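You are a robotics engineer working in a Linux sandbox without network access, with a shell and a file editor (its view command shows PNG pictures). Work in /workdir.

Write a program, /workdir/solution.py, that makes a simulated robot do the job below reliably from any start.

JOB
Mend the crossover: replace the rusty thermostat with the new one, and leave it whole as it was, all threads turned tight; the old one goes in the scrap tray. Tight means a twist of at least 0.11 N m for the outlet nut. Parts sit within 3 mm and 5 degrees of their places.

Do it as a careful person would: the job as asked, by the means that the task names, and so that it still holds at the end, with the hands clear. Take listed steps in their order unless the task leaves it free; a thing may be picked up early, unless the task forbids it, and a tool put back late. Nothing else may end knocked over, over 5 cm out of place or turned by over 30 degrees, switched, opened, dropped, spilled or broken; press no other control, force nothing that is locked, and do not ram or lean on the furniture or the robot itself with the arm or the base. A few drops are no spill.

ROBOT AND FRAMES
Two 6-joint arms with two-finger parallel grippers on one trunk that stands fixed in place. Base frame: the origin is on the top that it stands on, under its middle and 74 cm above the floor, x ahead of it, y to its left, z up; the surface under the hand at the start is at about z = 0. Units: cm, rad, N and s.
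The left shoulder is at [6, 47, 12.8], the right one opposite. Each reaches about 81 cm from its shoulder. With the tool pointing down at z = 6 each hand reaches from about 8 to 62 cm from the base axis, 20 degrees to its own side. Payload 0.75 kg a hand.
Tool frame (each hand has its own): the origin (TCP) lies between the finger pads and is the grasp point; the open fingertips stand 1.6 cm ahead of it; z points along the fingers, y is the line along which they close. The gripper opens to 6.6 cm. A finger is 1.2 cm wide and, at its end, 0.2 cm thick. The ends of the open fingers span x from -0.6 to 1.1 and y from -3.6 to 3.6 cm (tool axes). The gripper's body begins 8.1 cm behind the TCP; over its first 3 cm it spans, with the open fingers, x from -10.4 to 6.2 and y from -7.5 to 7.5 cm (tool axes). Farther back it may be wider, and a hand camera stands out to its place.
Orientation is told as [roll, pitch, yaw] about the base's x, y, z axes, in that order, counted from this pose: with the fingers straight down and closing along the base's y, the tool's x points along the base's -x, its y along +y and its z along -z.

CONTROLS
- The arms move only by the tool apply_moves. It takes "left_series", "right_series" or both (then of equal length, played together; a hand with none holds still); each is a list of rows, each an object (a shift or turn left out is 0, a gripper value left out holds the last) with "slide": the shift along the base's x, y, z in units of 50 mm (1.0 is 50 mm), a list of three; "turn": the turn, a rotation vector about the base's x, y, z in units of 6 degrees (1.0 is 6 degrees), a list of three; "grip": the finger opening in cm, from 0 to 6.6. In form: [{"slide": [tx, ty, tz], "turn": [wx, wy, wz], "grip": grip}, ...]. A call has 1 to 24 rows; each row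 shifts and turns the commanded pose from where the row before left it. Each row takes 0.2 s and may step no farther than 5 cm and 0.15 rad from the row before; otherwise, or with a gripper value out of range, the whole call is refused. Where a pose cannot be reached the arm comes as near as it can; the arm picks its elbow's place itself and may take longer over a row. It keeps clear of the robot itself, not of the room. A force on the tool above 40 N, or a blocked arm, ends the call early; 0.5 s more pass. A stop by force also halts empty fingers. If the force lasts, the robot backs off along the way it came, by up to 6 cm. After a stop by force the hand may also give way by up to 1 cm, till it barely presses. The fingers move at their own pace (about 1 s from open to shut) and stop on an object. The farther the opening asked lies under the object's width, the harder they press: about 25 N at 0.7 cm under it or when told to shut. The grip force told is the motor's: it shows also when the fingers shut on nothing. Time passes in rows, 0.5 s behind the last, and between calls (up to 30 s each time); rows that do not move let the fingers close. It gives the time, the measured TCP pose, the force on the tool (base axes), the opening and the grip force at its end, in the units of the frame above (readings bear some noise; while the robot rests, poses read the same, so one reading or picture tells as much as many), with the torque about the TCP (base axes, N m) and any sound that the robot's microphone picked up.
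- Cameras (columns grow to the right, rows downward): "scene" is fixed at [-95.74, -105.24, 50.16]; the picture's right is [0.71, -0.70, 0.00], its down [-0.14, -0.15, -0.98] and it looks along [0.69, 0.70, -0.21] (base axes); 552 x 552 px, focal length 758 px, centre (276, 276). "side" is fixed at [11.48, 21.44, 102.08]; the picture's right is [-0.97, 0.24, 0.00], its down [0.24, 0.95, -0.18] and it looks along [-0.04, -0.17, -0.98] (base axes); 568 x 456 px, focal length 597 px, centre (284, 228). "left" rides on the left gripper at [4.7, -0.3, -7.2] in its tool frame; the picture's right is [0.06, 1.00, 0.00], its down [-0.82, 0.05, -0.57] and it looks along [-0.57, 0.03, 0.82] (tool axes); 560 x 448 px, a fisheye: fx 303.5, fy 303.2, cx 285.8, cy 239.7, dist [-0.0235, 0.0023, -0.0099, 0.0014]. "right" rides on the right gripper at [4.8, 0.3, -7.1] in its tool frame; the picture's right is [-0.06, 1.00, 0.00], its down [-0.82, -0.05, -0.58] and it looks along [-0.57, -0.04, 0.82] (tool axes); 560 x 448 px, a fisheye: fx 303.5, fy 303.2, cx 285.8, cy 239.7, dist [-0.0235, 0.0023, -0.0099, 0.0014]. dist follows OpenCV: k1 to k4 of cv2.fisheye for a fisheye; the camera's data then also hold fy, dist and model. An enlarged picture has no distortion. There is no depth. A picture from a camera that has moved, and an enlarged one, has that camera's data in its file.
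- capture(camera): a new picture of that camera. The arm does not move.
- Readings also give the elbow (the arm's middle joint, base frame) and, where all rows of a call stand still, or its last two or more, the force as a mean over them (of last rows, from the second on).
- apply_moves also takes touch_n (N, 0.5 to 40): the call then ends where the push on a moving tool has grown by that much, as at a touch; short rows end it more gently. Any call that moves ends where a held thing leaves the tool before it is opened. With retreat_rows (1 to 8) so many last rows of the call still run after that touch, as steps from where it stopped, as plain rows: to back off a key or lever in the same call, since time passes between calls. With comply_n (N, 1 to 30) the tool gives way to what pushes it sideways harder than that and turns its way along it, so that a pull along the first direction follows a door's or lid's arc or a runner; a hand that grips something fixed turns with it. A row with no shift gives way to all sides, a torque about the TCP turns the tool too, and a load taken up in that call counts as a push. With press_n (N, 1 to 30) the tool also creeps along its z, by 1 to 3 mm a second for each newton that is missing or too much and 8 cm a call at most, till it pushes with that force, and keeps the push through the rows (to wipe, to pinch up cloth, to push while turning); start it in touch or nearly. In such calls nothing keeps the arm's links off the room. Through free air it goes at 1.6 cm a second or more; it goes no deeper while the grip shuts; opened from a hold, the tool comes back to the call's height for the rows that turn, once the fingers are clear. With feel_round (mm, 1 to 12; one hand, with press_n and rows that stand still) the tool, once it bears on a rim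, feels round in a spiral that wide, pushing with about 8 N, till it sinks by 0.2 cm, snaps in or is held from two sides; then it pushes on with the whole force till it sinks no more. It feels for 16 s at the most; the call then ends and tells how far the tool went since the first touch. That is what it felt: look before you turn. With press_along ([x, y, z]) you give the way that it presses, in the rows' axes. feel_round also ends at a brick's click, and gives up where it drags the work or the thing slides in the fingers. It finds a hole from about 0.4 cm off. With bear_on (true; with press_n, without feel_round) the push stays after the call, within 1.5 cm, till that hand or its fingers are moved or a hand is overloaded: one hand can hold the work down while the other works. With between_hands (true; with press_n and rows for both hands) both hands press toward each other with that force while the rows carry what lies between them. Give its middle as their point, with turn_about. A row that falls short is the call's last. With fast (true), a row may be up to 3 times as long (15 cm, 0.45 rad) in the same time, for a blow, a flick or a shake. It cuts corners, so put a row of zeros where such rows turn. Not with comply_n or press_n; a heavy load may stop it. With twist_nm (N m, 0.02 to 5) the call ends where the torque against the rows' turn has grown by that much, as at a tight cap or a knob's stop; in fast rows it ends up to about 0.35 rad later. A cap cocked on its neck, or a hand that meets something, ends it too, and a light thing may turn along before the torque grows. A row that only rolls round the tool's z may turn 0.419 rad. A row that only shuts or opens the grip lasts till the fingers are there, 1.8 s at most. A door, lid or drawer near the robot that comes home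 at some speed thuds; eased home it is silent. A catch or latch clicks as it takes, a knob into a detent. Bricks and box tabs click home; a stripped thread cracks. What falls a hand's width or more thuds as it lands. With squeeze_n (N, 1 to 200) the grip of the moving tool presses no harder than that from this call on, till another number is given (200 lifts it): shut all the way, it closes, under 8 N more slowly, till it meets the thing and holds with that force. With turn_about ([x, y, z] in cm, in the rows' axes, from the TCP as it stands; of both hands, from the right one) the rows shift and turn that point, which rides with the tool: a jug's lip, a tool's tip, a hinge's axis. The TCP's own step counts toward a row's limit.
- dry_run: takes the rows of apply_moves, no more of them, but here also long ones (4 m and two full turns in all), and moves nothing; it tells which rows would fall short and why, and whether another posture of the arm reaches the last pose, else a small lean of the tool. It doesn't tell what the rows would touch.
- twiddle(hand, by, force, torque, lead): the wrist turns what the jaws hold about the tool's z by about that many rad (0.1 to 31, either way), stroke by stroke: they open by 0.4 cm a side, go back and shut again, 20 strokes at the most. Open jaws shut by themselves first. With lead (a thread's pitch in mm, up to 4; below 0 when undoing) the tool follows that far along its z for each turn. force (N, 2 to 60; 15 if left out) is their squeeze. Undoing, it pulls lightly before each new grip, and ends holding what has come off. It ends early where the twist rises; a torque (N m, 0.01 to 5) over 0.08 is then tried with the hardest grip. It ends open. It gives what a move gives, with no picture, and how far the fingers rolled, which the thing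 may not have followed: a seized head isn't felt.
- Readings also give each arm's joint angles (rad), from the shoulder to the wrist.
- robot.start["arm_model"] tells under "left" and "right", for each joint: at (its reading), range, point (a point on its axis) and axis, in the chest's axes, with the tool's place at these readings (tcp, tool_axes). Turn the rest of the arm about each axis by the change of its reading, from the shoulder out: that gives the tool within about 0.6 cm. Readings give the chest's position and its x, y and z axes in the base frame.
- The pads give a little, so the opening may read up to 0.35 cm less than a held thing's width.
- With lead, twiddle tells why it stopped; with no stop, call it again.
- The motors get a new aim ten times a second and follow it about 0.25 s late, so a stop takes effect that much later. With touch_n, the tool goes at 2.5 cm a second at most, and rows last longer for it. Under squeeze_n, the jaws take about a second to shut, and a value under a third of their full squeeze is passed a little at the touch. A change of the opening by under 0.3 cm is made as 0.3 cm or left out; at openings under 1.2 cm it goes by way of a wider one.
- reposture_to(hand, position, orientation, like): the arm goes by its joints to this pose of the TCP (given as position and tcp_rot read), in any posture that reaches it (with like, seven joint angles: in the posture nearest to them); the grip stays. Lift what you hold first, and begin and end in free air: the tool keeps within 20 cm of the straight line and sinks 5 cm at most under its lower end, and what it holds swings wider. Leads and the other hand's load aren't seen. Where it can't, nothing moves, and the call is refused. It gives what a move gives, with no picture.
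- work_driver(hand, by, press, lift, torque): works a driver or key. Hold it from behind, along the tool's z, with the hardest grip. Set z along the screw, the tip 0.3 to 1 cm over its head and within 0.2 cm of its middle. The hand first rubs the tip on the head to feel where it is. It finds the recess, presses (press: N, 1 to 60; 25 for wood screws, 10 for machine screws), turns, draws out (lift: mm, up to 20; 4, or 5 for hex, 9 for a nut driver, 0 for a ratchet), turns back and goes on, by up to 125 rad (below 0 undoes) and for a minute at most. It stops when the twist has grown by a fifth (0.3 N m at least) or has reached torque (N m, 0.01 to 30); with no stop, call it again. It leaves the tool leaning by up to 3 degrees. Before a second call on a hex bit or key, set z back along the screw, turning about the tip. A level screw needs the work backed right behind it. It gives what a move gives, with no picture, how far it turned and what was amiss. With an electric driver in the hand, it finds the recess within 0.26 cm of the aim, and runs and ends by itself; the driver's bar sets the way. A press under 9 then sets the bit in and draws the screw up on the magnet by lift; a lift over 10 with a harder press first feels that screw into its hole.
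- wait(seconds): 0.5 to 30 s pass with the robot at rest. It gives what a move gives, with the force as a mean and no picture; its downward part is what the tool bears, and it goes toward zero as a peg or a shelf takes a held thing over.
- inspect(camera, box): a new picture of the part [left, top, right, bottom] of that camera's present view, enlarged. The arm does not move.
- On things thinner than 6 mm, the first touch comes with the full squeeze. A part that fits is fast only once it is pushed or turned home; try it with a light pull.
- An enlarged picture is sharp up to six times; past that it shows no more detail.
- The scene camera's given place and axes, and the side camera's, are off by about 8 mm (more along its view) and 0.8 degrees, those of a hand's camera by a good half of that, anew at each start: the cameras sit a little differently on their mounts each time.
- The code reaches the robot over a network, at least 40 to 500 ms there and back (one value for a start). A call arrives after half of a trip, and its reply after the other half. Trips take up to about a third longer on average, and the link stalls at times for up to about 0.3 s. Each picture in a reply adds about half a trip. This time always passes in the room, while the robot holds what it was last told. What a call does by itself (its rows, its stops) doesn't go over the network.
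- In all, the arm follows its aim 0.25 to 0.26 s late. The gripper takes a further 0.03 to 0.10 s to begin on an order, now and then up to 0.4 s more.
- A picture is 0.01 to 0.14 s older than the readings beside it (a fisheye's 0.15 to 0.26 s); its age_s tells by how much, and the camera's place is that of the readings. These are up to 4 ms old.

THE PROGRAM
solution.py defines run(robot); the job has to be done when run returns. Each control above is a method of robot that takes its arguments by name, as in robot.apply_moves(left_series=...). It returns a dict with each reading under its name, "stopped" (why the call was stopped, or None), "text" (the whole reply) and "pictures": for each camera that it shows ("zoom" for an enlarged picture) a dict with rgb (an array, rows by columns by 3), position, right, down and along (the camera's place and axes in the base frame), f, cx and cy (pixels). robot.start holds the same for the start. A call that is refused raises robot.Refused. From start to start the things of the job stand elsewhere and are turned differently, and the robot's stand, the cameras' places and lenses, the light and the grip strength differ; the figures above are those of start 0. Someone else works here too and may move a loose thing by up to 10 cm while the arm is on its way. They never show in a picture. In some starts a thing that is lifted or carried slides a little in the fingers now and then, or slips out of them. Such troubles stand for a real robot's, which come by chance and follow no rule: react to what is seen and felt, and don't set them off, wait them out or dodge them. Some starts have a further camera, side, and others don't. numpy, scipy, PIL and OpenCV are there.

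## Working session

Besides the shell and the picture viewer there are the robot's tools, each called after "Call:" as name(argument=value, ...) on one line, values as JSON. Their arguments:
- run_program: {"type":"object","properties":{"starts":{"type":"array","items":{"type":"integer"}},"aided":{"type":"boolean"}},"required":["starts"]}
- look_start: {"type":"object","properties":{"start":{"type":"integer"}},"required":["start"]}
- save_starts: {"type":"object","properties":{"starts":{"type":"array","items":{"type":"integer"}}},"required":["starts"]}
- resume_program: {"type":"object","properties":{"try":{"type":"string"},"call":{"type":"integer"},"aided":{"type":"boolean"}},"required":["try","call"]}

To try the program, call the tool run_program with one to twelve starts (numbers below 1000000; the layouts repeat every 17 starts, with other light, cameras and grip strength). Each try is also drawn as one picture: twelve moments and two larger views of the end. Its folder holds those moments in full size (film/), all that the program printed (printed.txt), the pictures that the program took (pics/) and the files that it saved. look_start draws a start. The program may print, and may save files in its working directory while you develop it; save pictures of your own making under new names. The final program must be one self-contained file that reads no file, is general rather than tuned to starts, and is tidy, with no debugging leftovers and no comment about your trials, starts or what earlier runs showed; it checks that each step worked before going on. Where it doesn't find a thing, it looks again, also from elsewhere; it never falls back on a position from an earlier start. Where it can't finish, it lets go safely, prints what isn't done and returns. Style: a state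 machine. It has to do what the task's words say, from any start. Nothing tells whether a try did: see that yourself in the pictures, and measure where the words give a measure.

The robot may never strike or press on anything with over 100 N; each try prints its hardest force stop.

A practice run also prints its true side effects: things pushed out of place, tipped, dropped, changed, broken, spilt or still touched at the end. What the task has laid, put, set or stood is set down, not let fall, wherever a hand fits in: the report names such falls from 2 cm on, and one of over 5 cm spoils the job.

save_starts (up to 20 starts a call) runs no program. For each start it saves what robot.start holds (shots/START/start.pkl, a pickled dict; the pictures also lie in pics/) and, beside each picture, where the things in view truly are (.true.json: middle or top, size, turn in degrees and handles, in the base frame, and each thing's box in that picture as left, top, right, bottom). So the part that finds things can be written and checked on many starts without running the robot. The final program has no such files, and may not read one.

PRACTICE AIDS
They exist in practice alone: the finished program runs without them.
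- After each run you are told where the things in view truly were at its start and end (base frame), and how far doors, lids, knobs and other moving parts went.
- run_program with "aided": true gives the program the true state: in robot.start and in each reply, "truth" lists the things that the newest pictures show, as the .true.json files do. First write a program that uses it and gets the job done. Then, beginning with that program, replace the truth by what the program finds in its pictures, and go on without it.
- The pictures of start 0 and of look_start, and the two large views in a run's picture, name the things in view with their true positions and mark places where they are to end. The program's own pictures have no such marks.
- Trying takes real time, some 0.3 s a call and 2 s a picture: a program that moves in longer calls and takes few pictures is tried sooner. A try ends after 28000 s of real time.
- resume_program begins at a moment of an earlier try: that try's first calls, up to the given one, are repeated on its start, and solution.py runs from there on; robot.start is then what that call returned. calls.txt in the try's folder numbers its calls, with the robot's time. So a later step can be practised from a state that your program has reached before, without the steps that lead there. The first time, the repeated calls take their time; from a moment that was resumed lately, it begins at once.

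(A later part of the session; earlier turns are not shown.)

View /workdir/v/scene0.png

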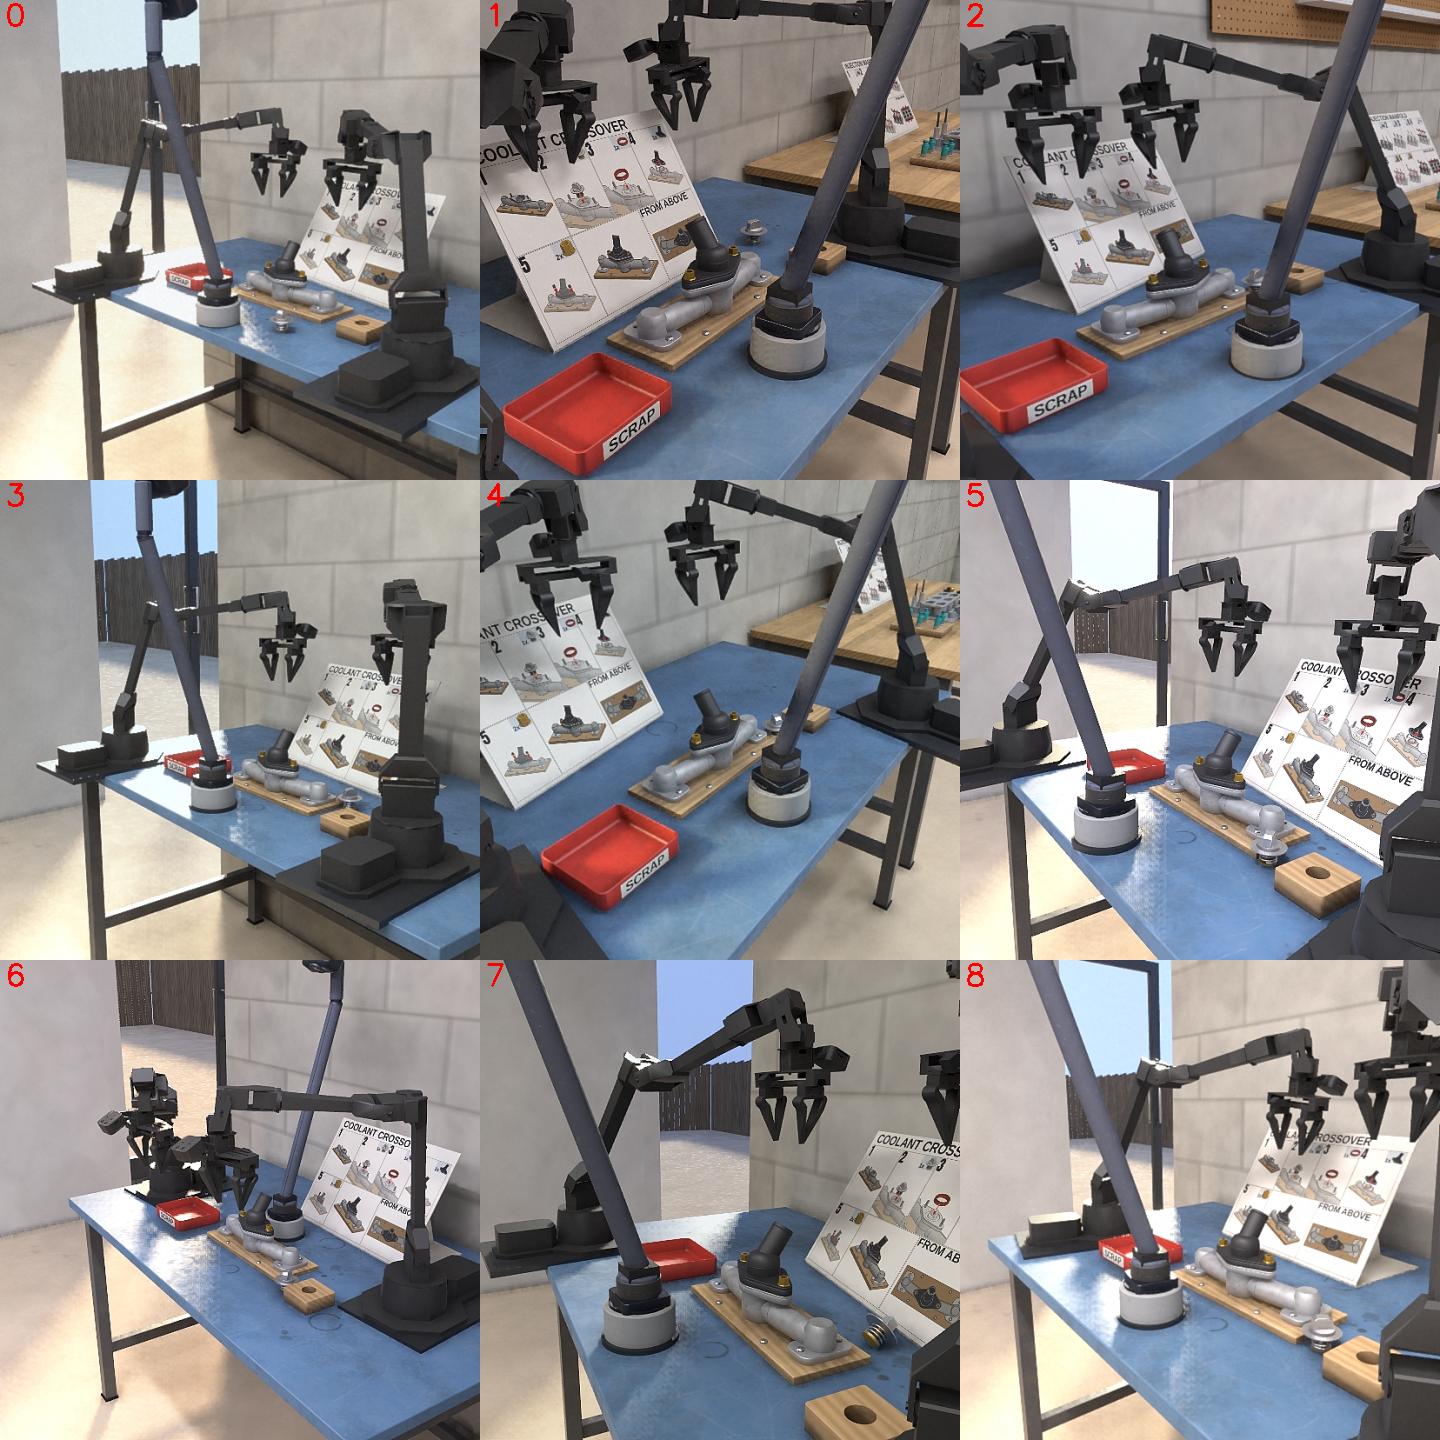

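View /workdir/v/scene1.png

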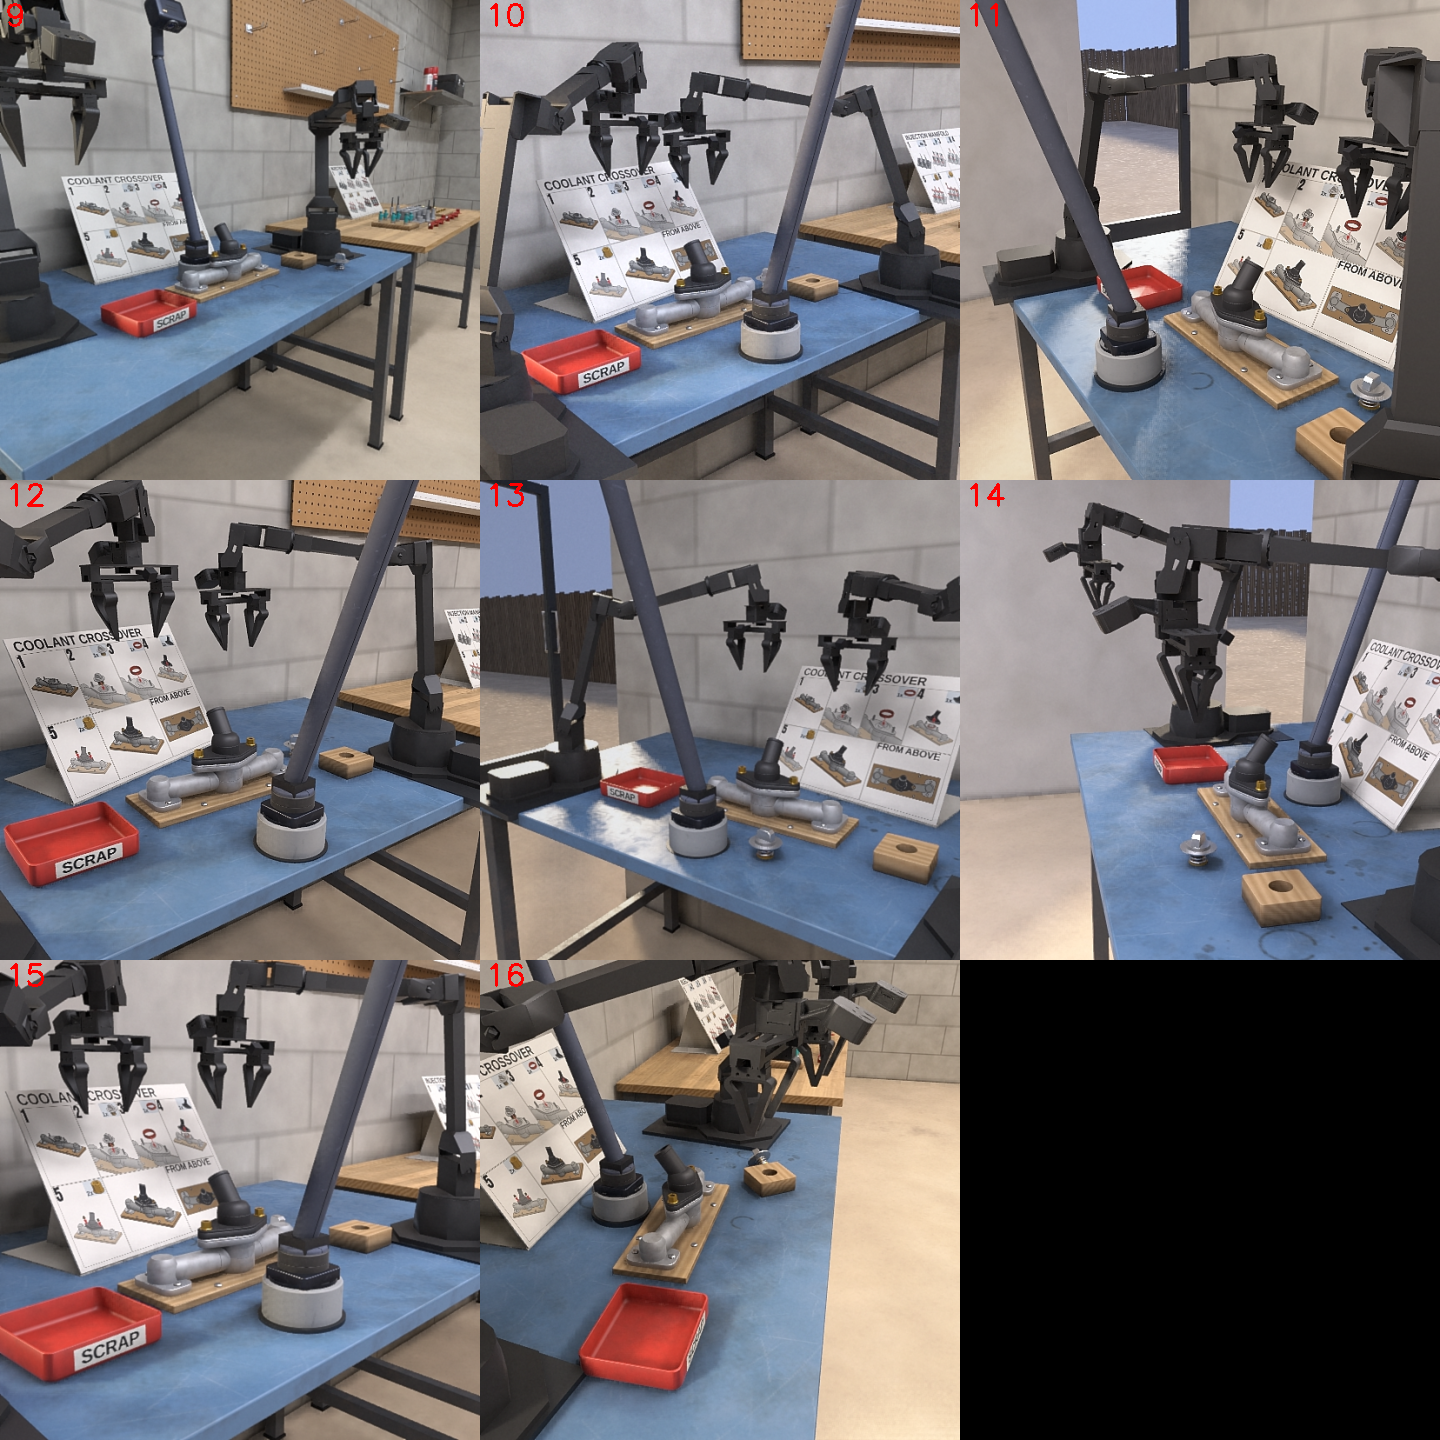

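View /workdir/v/side0.png

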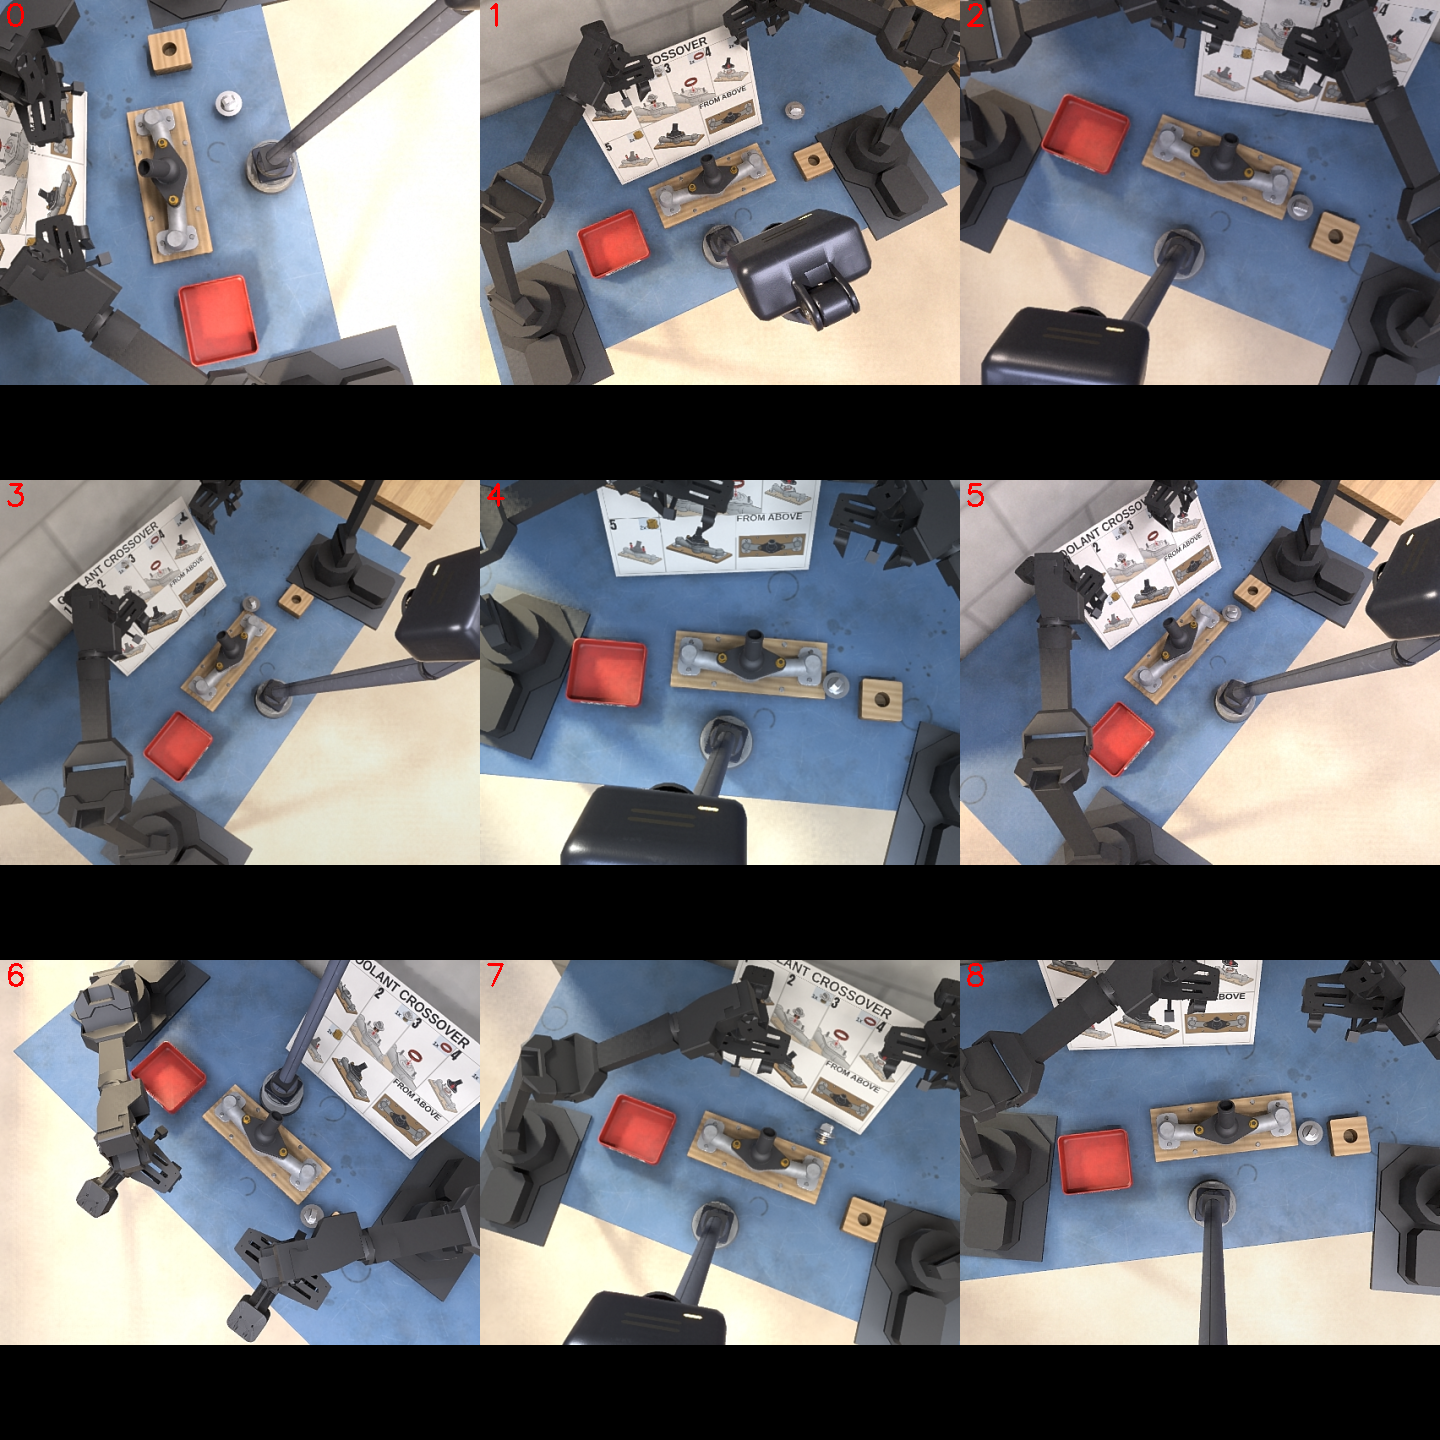

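View /workdir/v/side1.png

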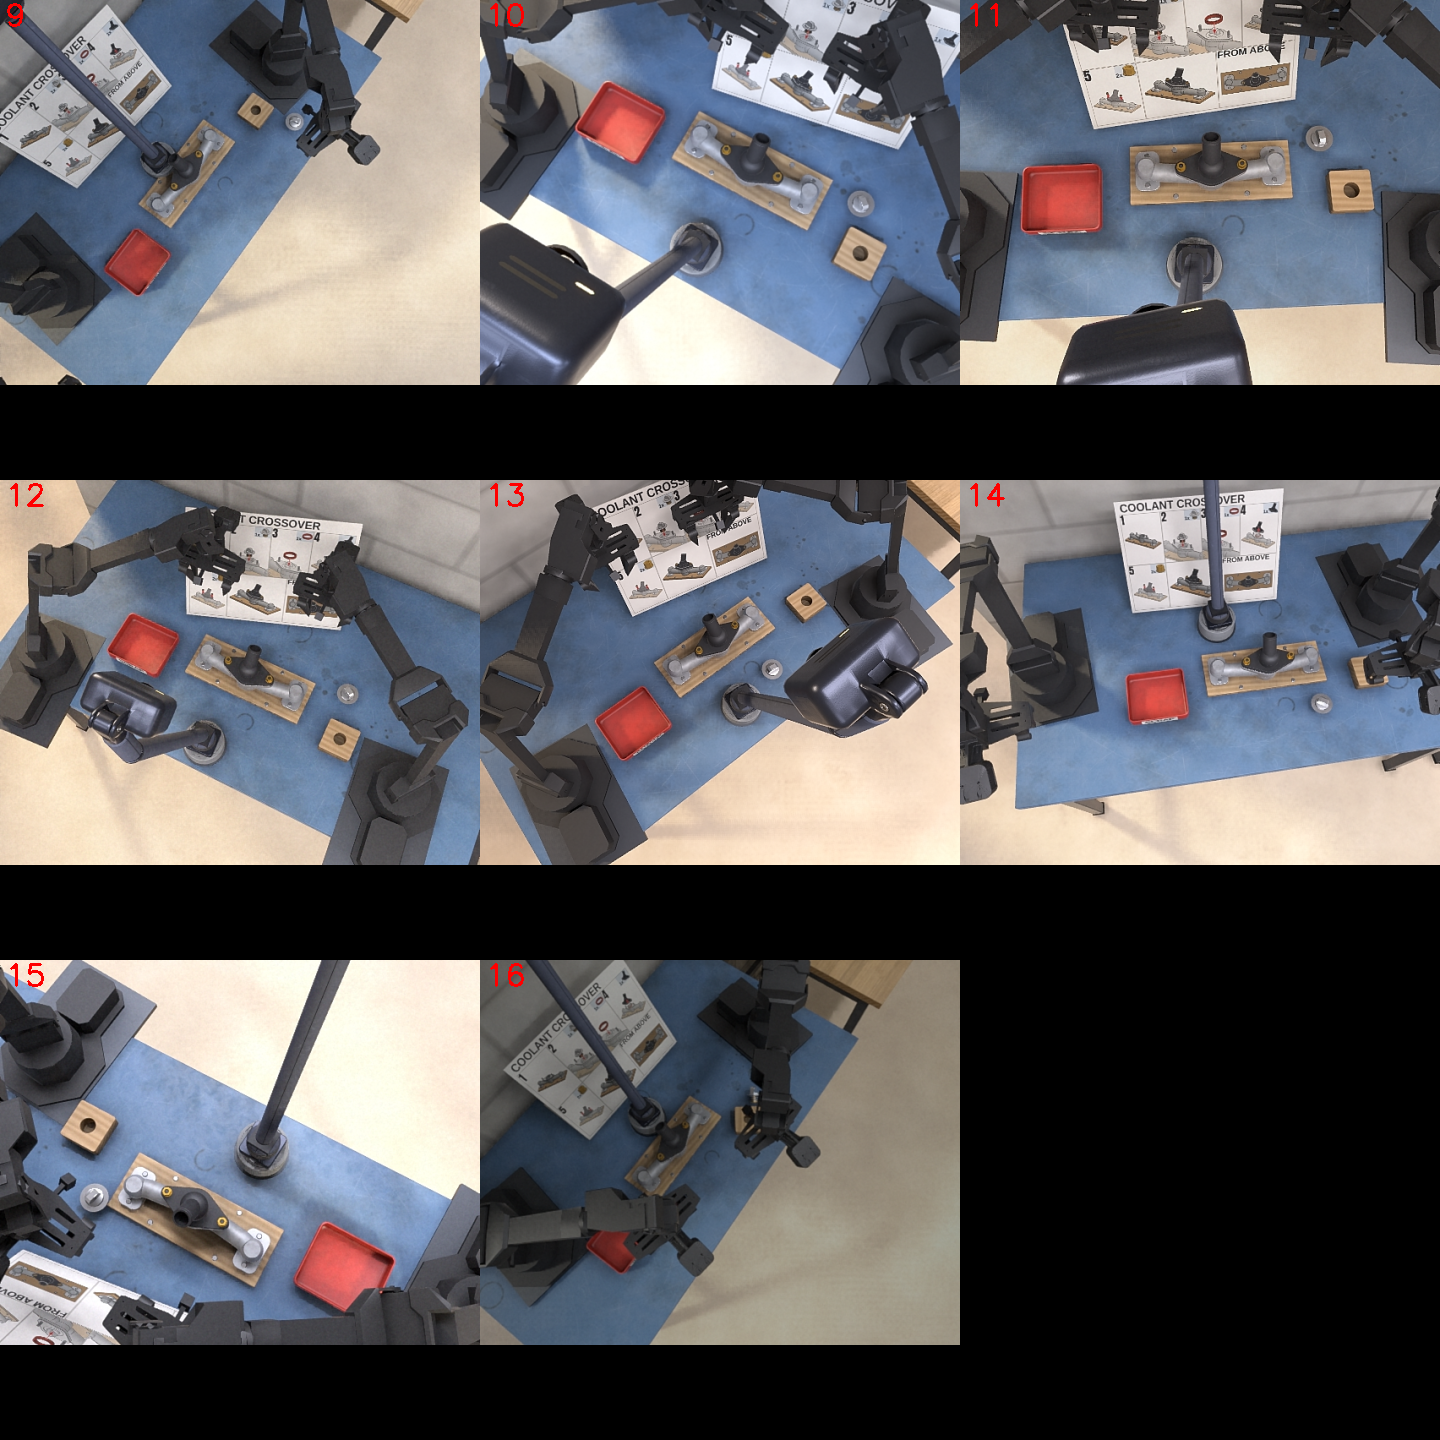

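```bash
cd /workdir; cat > solution.py <<'E'
import numpy as np, cv2, os
def run(robot):
    print(os.getcwd(), [a for a in dir(robot) if not a.startswith('_')])
    for b in ([0,130,290,420],[80,150,200,270],[160,140,280,260],[220,240,330,350],[290,235,345,290],[30,260,130,380]):
        r=robot.inspect(camera='scene',box=b)
        print({k:(v if k!='rgb' else v.shape) for k,v in r['pictures']['zoom'].items()}, r.keys(), r['text'])
    print(r.get('truth'))
E
```

```text
(no output)
```

Call:
run_program(starts=[1], aided=true)

```text
start 1: the program ran to its end; ended at 2 s after 6 calls; force stops 0; side effects: none; picture: runs/002_start1/film.png
truly, at the start (base frame, cm): new thermostat middle [25.1, -34.3, 1.6], turned 67.0 degrees; water outlet middle [15.8, -4.6, 10.6], turned -92.0 degrees; outlet nut middle [15.4, 1.0, 8.1], turned -92.0 degrees; outlet nut middle [15.1, -10.2, 8.1], turned -92.0 degrees; scrap top [12.6, 24.5, -0.4], turned -92.0 degrees; thermostat leaflet middle [36.1, -4.0, 12.5], turned -91.0 degrees; thermostat holder middle [10.0, -31.4, 0.8], turned -92.0 degrees; scrap tray middle [12.6, 24.5, 0.9], turned -92.0 degrees
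truly, at the end (base frame, cm): new thermostat middle [25.1, -34.3, 1.6], turned 67.0 degrees; water outlet middle [15.8, -4.6, 10.6], turned -92.0 degrees; outlet nut middle [15.4, 1.0, 8.1], turned -92.0 degrees; outlet nut middle [15.1, -10.2, 8.1], turned -92.0 degrees; scrap top [12.6, 24.5, -0.4], turned -92.0 degrees; thermostat leaflet middle [36.1, -4.0, 12.5], turned -91.0 degrees; thermostat holder middle [10.0, -31.4, 0.8], turned -92.0 degrees; scrap tray middle [12.6, 24.5, 0.9], turned -92.0 degrees
g': array([ 0.5078, -0.7788, -0.3683]), 'f': 3245.9, 'cx': 533.6, 'cy': 625.6, 'age_s': 0.029, 'rgb': (552, 552, 3)} dict_keys(['stopped', 'text', '4.60 times; it has an f, cx and cy of its own', 'truth', 'pictures']) 4.60 times; it has an f, cx and cy of its own
{'position': array([-32.15,  66.02,  44.86]), 'right': array([-0.8377, -0.5462,  0.    ]), 'down': array([-0.2012,  0.3085, -0.9297]), 'along': array([ 0.5078, -0.7788, -0.3683]), 'f': 3541.0, 'cx': 281.0, 'cy': 180.7, 'age_s': 0.036, 'rgb': (552, 552, 3)} dict_keys(['stopped', 'text', '5.02 times; it has an f, cx and cy of its own', 'truth', 'pictures']) 5.02 times; it has an f, cx and cy of its own
{'position': array([-32.15,  66.02,  44.86]), 'right': array([-0.8377, -0.5462,  0.    ]), 'down': array([-0.2012,  0.3085, -0.9297]), 'along': array([ 0.5078, -0.7788, -0.3683]), 'f': 7082.0, 'cx': -140.5, 'cy': 411.5, 'age_s': 0.02, 'rgb': (552, 552, 3)} dict_keys(['stopped', 'text', '10.04 times; it has an f, cx and cy of its own', 'truth', 'pictures']) 10.04 times; it has an f, cx and cy of its own
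{'position': array([-32.15,  66.02,  44.86]), 'right': array([-0.8377, -0.5462,  0.    ]), 'down': array([-0.2012,  0.3085, -0.9297]), 'along': array([ 0.5078, -0.7788, -0.3683]), 'f': 3245.9, 'cx': 1177.6, 'cy': 73.6, 'age_s': 0.037, 'rgb': (552, 552, 3)} dict_keys(['stopped', 'text', '4.60 times; it has an f, cx and cy of its own', 'truth', 'pictures']) 4.60 times; it has an f, cx and cy of its own
[{'name': 'new thermostat', 'centre': [25.1, -34.3, 1.6], 'size': [5.4, 5.4, 4.8], 'yaw': 67.0, 'tilt': 0, 'foot_top_z': [-0.8, 4.0]}, {'name': 'water outlet', 'centre': [15.8, -4.6, 10.6], 'size': [13.6, 8.1, 8.7], 'yaw': -92.0, 'tilt': 0, 'foot_top_z': [6.2, 14.9]}, {'name': 'outlet nut', 'centre': [15.4, 1.0, 8.1], 'size': [1.6, 1.6, 1.1], 'yaw': -92.0, 'tilt': 0, 'foot_top_z': [7.5, 8.6]}, {'name': 'outlet nut', 'centre': [15.1, -10.2, 8.1], 'size': [1.6, 1.6, 1.1], 'yaw': -92.0, 'tilt': 0, 'foot_top_z': [7.5, 8.6]}, {'name': 'scrap', 'top': [12.6, 24.5, -0.4], 'size': [14.4, 12.4], 'yaw': -92.0}, {'name': 'thermostat leaflet', 'centre': [36.1, -4.0, 12.5], 'size': [42.0, 19.3, 26.5], 'yaw': -91.0, 'tilt': 0, 'foot_top_z': [-0.8, 25.8]}, {'name': 'thermostat holder', 'centre': [10.0, -31.4, 0.8], 'size': [8.0, 8.0, 3.2], 'yaw': -92.0, 'tilt': 0, 'foot_top_z': [-0.8, 2.4]}, {'name': 'scrap tray', 'centre': [12.6, 24.5, 0.9], 'size': [15.0, 13.0, 3.4], 'yaw': -92.0, 'tilt': 0, 'foot_top_z': [-0.8, 2.6]}]
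```

```bash
cd /workdir; ls -R runs/002_start1 | head -60; head -c 800 runs/002_start1/printed.txt; cat runs/002_start1/calls.txt; cat > mont.py <<'E'
import sys,cv2,numpy as np,os
def mont(files,out,cols=3,size=None,label=True):
    ims=[]
    for f in files:
        im=cv2.imread(f) if isinstance(f,str) else f
        if size:
            k=size/max(im.shape[:2]); im=cv2.resize(im,None,fx=k,fy=k,interpolation=cv2.INTER_AREA if k<1 else cv2.INTER_CUBIC)
        im=np.ascontiguousarray(im)
        if label and isinstance(f,str): cv2.putText(im,os.path.basename(f)[:-4],(3,14),0,.5,(0,255,0),1)
        ims.append(im)
    H=max(i.shape[0] for i in ims);W=max(i.shape[1] for i in ims)
    rows=-(-len(ims)//cols)
    o=np.zeros((rows*H,cols*W,3),np.uint8)
    for n,i in enumerate(ims): o[n//cols*H:n//cols*H+i.shape[0],n%cols*W:n%cols*W+i.shape[1]]=i
    cv2.imwrite(out,o)
if __name__=='__main__':
    mont(sys.argv[3:],'v/m.png',int(sys.argv[1]),int(sys.argv[2]) or None)
E
python3 mont.py 3 0 runs/002_start1/pics/*zoom.png
```

```text
runs/002_start1:
calls.txt
film
film.png
pics
printed.txt
solution.py

runs/002_start1/film:
00_0s.png
01_0s.png
02_0s.png
03_0s.png
04_0s.png
05_0s.png
06_2s.png
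07_2s.png
08_2s.png
09_2s.png
10_2s.png
11_2s.png

runs/002_start1/pics:
000_left.json
000_left.png
000_right.json
000_right.png
000_scene.json
000_scene.png
000_side.json
000_side.png
001_zoom.json
001_zoom.png
002_zoom.json
002_zoom.png
003_zoom.json
003_zoom.png
004_zoom.json
004_zoom.png
005_zoom.json
005_zoom.png
006_zoom.json
006_zoom.png
/workdir/runs/002_start1 ['Refused', 'start']
{'position': array([-32.15,  66.02,  44.86]), 'right': array([-0.8377, -0.5462,  0.    ]), 'down': array([-0.2012,  0.3085, -0.9297]), 'along': array([ 0.5078, -0.7788, -0.3683]), 'f': 1343.1, 'cx': 525.4, 'cy': 277.9, 'age_s': 0.041, 'rgb': (552, 552, 3)} dict_keys(['stopped', 'text', '1.90 times; it has an f, cx and cy of its own', 'truth', 'pictures']) 1.90 times; it has an f, cx and cy of its own
{'position': array([-32.15,  66.02,  44.86]), 'right': array([-0.8377, -0.5462,  0.    ]), 'down': array([-0.2012,  0.3085, -0.9297]), 'along': array([ 0.5078, -0.7788, -0.3683]), 'f': 3245.9, 'cx': 901.6, 'cy': 579.6, 'age_s': 0.045, 'rgb': (552, 552, 3)} dict_keys(['stopped', 'text', '4.60 times; it has an f, cx and cy of its own', 'truth', 'pict1 0.1 s inspect
2 0.4 s inspect
3 0.6 s inspect
4 0.9 s inspect
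5 1.1 s inspect
6 1.4 s inspect
```

View /workdir/v/m.png

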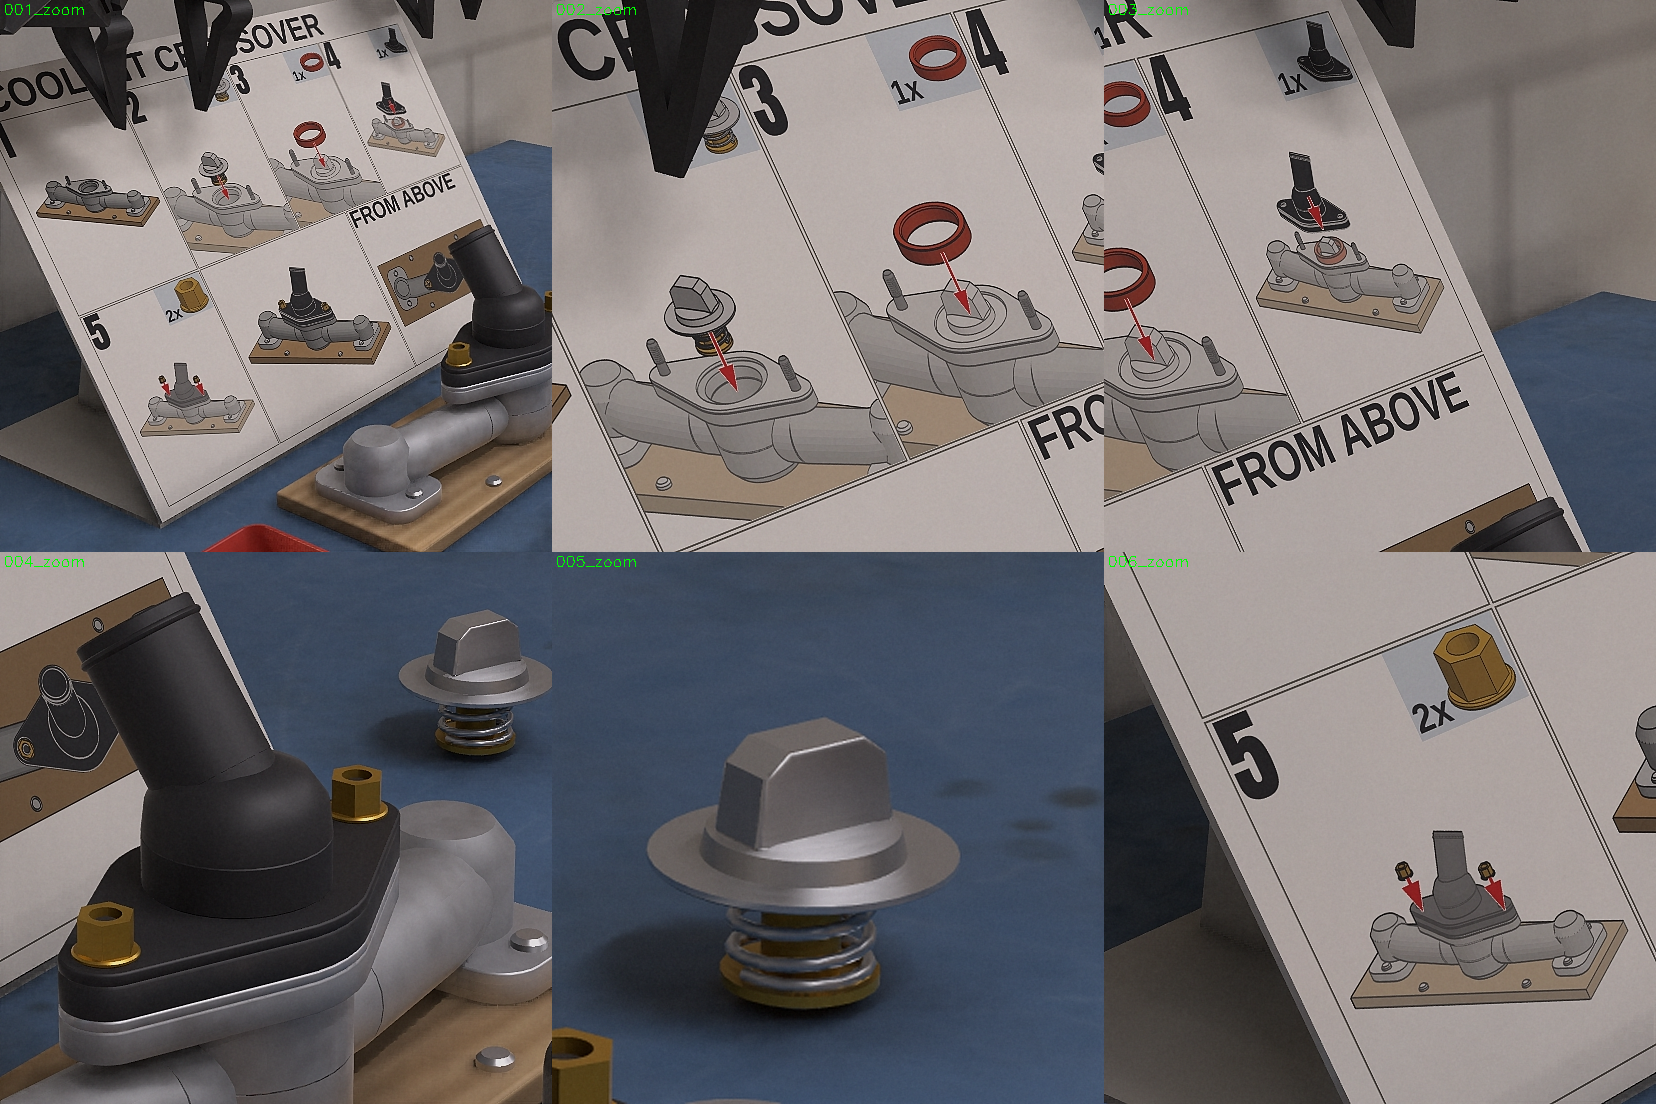

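```bash
cd /workdir; mkdir -p dev; cat > dev/mini.py <<'E'
import numpy as np, time, pickle, os
from scipy.spatial.transform import Rotation as Ro
np.set_printoptions(precision=3,suppress=True,linewidth=200)
R0=np.diag([-1.,1,-1])
def rot(rpy): return Ro.from_euler('xyz',rpy).as_matrix()@R0
class B:
    def __init__(s,robot):
        s.r=robot; s.s=dict(robot.start); s.log=[('start',{},robot.start,dict(s.s))]; s.n=0
    def call(s,name,**k):
        t=time.time(); r=getattr(s.r,name)(**k); s.n+=1
        s.s.update({a:b for a,b in r.items() if a!='pictures'}); s.dt=time.time()-t
        s.log.append((name,k,r,{a:b for a,b in s.s.items() if a!='pictures'})); return r
    def save(s): pickle.dump(s.log,open('log.pkl','wb'))
    def p(s,h): return np.array(s.s[h+'_position'])
    def R(s,h): return rot(s.s[h+'_tcp_rot'])
    def step(s,h,d=(0,0,0),w=(0,0,0),grip=None,v=3.,hold=0,n=None,**k):
        d=np.array(d,float);w=np.array(w,float)
        n=n or int(max(1,np.ceil(np.linalg.norm(d)/v),np.ceil(np.linalg.norm(w)/.14)))
        rows=[dict(slide=list(d/n/5),turn=list(w/n/np.radians(6))) for _ in range(n)]+[dict(slide=[0,0,0]) for _ in range(hold)]
        if grip is not None: rows[0]['grip']=grip
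        for i in range(0,len(rows),24):
            r=s.call('apply_moves',**{h+'_series':rows[i:i+24]},**k)
        return r
    def go(s,h,p,rpy,it=1,**k):
        R=rot(rpy) if len(np.shape(rpy))==1 else rpy
        for i in range(it):
            r=s.step(h,np.array(p)-s.p(h),Ro.from_matrix(R@s.R(h).T).as_rotvec(),**k)
        return r
    def show(s,h,tag=''):
        print(s.n,tag,'t',s.s['t'],s.p(h),s.s[h+'_tcp_rot'],'F',s.s[h+'_contact_force'],s.s[h+'_ft_torque'],'g',s.s[h+'_grip_width'],s.s[h+'_grasp_force'],s.s['stopped'] or '','%.1fs'%s.dt)
E
cat > solution.py <<'E'
import sys; sys.path.insert(0,'/workdir/dev')
from mini import *
def run(robot):
    b=B(robot)
    r=b.go('left',[25,30,25],[0,0,0]); print(r['text'],r['pictures'].keys(),b.dt)
    h='right'
    for i in range(4):
        b.go(h,[19,-8,18],[0,0,0]); b.show(h,'go')
    b.call('wait',seconds=3); b.show(h,'wait')
    for ax in range(3):
        for sg in (1,-1):
            for i in range(8):
                d=np.zeros(3); d[ax]=.2*sg
                b.step(h,d); b.show(h,f'{ax} {sg}')
    r=b.call('capture',camera=h); print(r['text'],b.dt)
    r=b.call('inspect',camera=h,box=[0,0,560,448]); print(r['text'],b.dt,{k:(v if k!='rgb' else v.shape) for k,v in r['pictures']['zoom'].items()})
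    r=b.call('inspect',camera=h,box=[140,50,420,330]); print(r['text'],b.dt,{k:(v if k!='rgb' else v.shape) for k,v in r['pictures']['zoom'].items()})
    r=b.call('dry_run',right_series=[dict(slide=[-2,1,-1],turn=[0,0,30])]); print(r['text'],b.dt)
    b.save()
E
```

```text
(no output)
```

Call:
run_program(starts=[0], aided=true)

```text
start 0: the program ran to its end; ended at 64 s after 58 calls; force stops 0; side effects: none; picture: runs/003_start0/film.png
truly, at the start (base frame, cm): new thermostat middle [5.1, -14.9, 2.4], turned 15.0 degrees; water outlet middle [20.5, -2.5, 11.3], turned -92.0 degrees; outlet nut middle [20.1, 3.1, 8.8], turned -92.0 degrees; outlet nut middle [19.7, -8.1, 8.8], turned -92.0 degrees; scrap top [17.5, 26.6, 0.4], turned -92.0 degrees; thermostat leaflet middle [47.2, -6.9, 13.2], turned -102.0 degrees; scrap tray middle [17.5, 26.6, 1.7], turned -92.0 degrees; thermostat holder middle [14.4, -29.3, 1.6], turned -92.0 degrees
truly, at the end (base frame, cm): new thermostat middle [5.1, -14.9, 2.4], turned 15.0 degrees; water outlet middle [20.5, -2.5, 11.3], turned -92.0 degrees; outlet nut middle [20.1, 3.1, 8.8], turned -92.0 degrees; outlet nut middle [19.7, -8.1, 8.8], turned -92.0 degrees; scrap top [17.5, 26.6, 0.4], turned -92.0 degrees; scrap tray middle [17.5, 26.6, 1.7], turned -92.0 degrees; thermostat holder middle [14.4, -29.3, 1.6], turned -92.0 degrees; thermostat leaflet middle [47.2, -6.9, 13.2], turned -102.0 degrees
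s
39 2 1 t 46.5 [18.96 -8.04 17.99] [0.001, -0.002, -0.003] F [2.9, 9.4, 0.3] [0.08, -0.01, -0.01] g 6.6 0.0  0.6s
40 2 1 t 47.5 [18.92 -8.16 17.99] [-0.005, 0.0, -0.004] F [-0.8, -0.8, -6.1] [0.28, -0.08, -0.03] g 6.6 0.1  0.6s
41 2 1 t 48.6 [18.9  -8.22 18.14] [-0.007, 0.001, -0.003] F [-1.2, -1.3, -6.6] [0.32, -0.05, 0.0] g 6.6 0.2  0.6s
42 2 1 t 49.6 [18.87 -8.21 18.24] [-0.009, 0.001, -0.003] F [-0.9, -0.7, -6.8] [0.28, -0.1, -0.01] g 6.6 0.0  0.8s
43 2 1 t 50.6 [18.89 -8.2  18.43] [-0.009, 0.001, -0.003] F [0.0, -1.3, -6.3] [0.31, -0.1, -0.05] g 6.6 0.1  0.7s
44 2 1 t 51.7 [18.92 -8.17 18.63] [-0.007, 0.001, -0.003] F [0.0, -0.9, -7.1] [0.27, -0.1, -0.02] g 6.6 0.0  0.7s
45 2 1 t 52.7 [18.92 -8.12 18.91] [-0.007, 0.001, -0.003] F [-0.8, -2.3, -7.9] [0.31, -0.08, -0.01] g 6.6 0.0  0.7s
46 2 1 t 53.8 [18.92 -8.11 19.07] [-0.007, 0.001, -0.003] F [-0.1, -1.4, -7.3] [0.31, -0.1, -0.02] g 6.6 0.0  0.6s
47 2 -1 t 54.8 [18.92 -8.11 19.08] [-0.007, 0.001, -0.003] F [1.0, 6.5, -1.9] [-0.06, 0.05, -0.03] g 6.6 0.1  0.8s
48 2 -1 t 55.9 [18.99 -8.07 19.07] [-0.003, 0.0, -0.004] F [3.1, 9.3, 1.7] [-0.31, 0.1, -0.04] g 6.6 0.1  0.7s
49 2 -1 t 57.0 [19.02 -8.   18.95] [0.0, -0.002, -0.003] F [3.5, 13.2, 5.1] [-0.29, 0.13, -0.02] g 6.6 0.0  0.6s
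50 2 -1 t 58.0 [19.01 -8.01 18.76] [0.002, -0.002, -0.003] F [4.3, 13.3, 4.1] [-0.31, 0.11, -0.04] g 6.6 0.1  0.6s
51 2 -1 t 59.0 [18.99 -8.02 18.58] [0.0, -0.002, -0.003] F [3.5, 12.4, 3.8] [-0.3, 0.09, 0.01] g 6.6 0.1  0.6s
52 2 -1 t 60.1 [18.98 -8.07 18.37] [0.0, -0.002, -0.003] F [3.9, 13.3, 3.8] [-0.26, 0.11, -0.02] g 6.6 0.0  0.7s
53 2 -1 t 61.1 [19.   -7.99 18.32] [0.002, -0.002, -0.003] F [3.6, 12.1, 4.7] [-0.33, 0.13, -0.02] g 6.6 0.0  0.6s
54 2 -1 t 62.1 [19.   -8.08 18.04] [0.0, -0.002, -0.003] F [4.3, 13.5, 3.4] [-0.3, 0.09, -0.01] g 6.6 0.0  0.6s
taken 1.1477975845336914
0.43 times; it has an f, cx and cy of its own 1.0282738208770752 {'position': array([14.28, -7.74, 25.19]), 'right': array([0.064, 0.998, 0.   ]), 'down': array([ 0.816, -0.052,  0.576]), 'along': array([ 0.575, -0.036, -0.818]), 'f': 130.6, 'cx': 279.8, 'cy': 279.8, 'age_s': 0.196, 'rgb': (560, 560, 3)}
1.54 times; it has an f, cx and cy of its own 0.9317433834075928 {'position': array([14.28, -7.74, 25.19]), 'right': array([0.064, 0.998, 0.   ]), 'down': array([ 0.816, -0.052,  0.576]), 'along': array([ 0.575, -0.036, -0.818]), 'f': 467.4, 'cx': 294.0, 'cy': 392.6, 'age_s': 0.205, 'rgb': (560, 560, 3)}
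every row is in reach 0.3378582000732422
```

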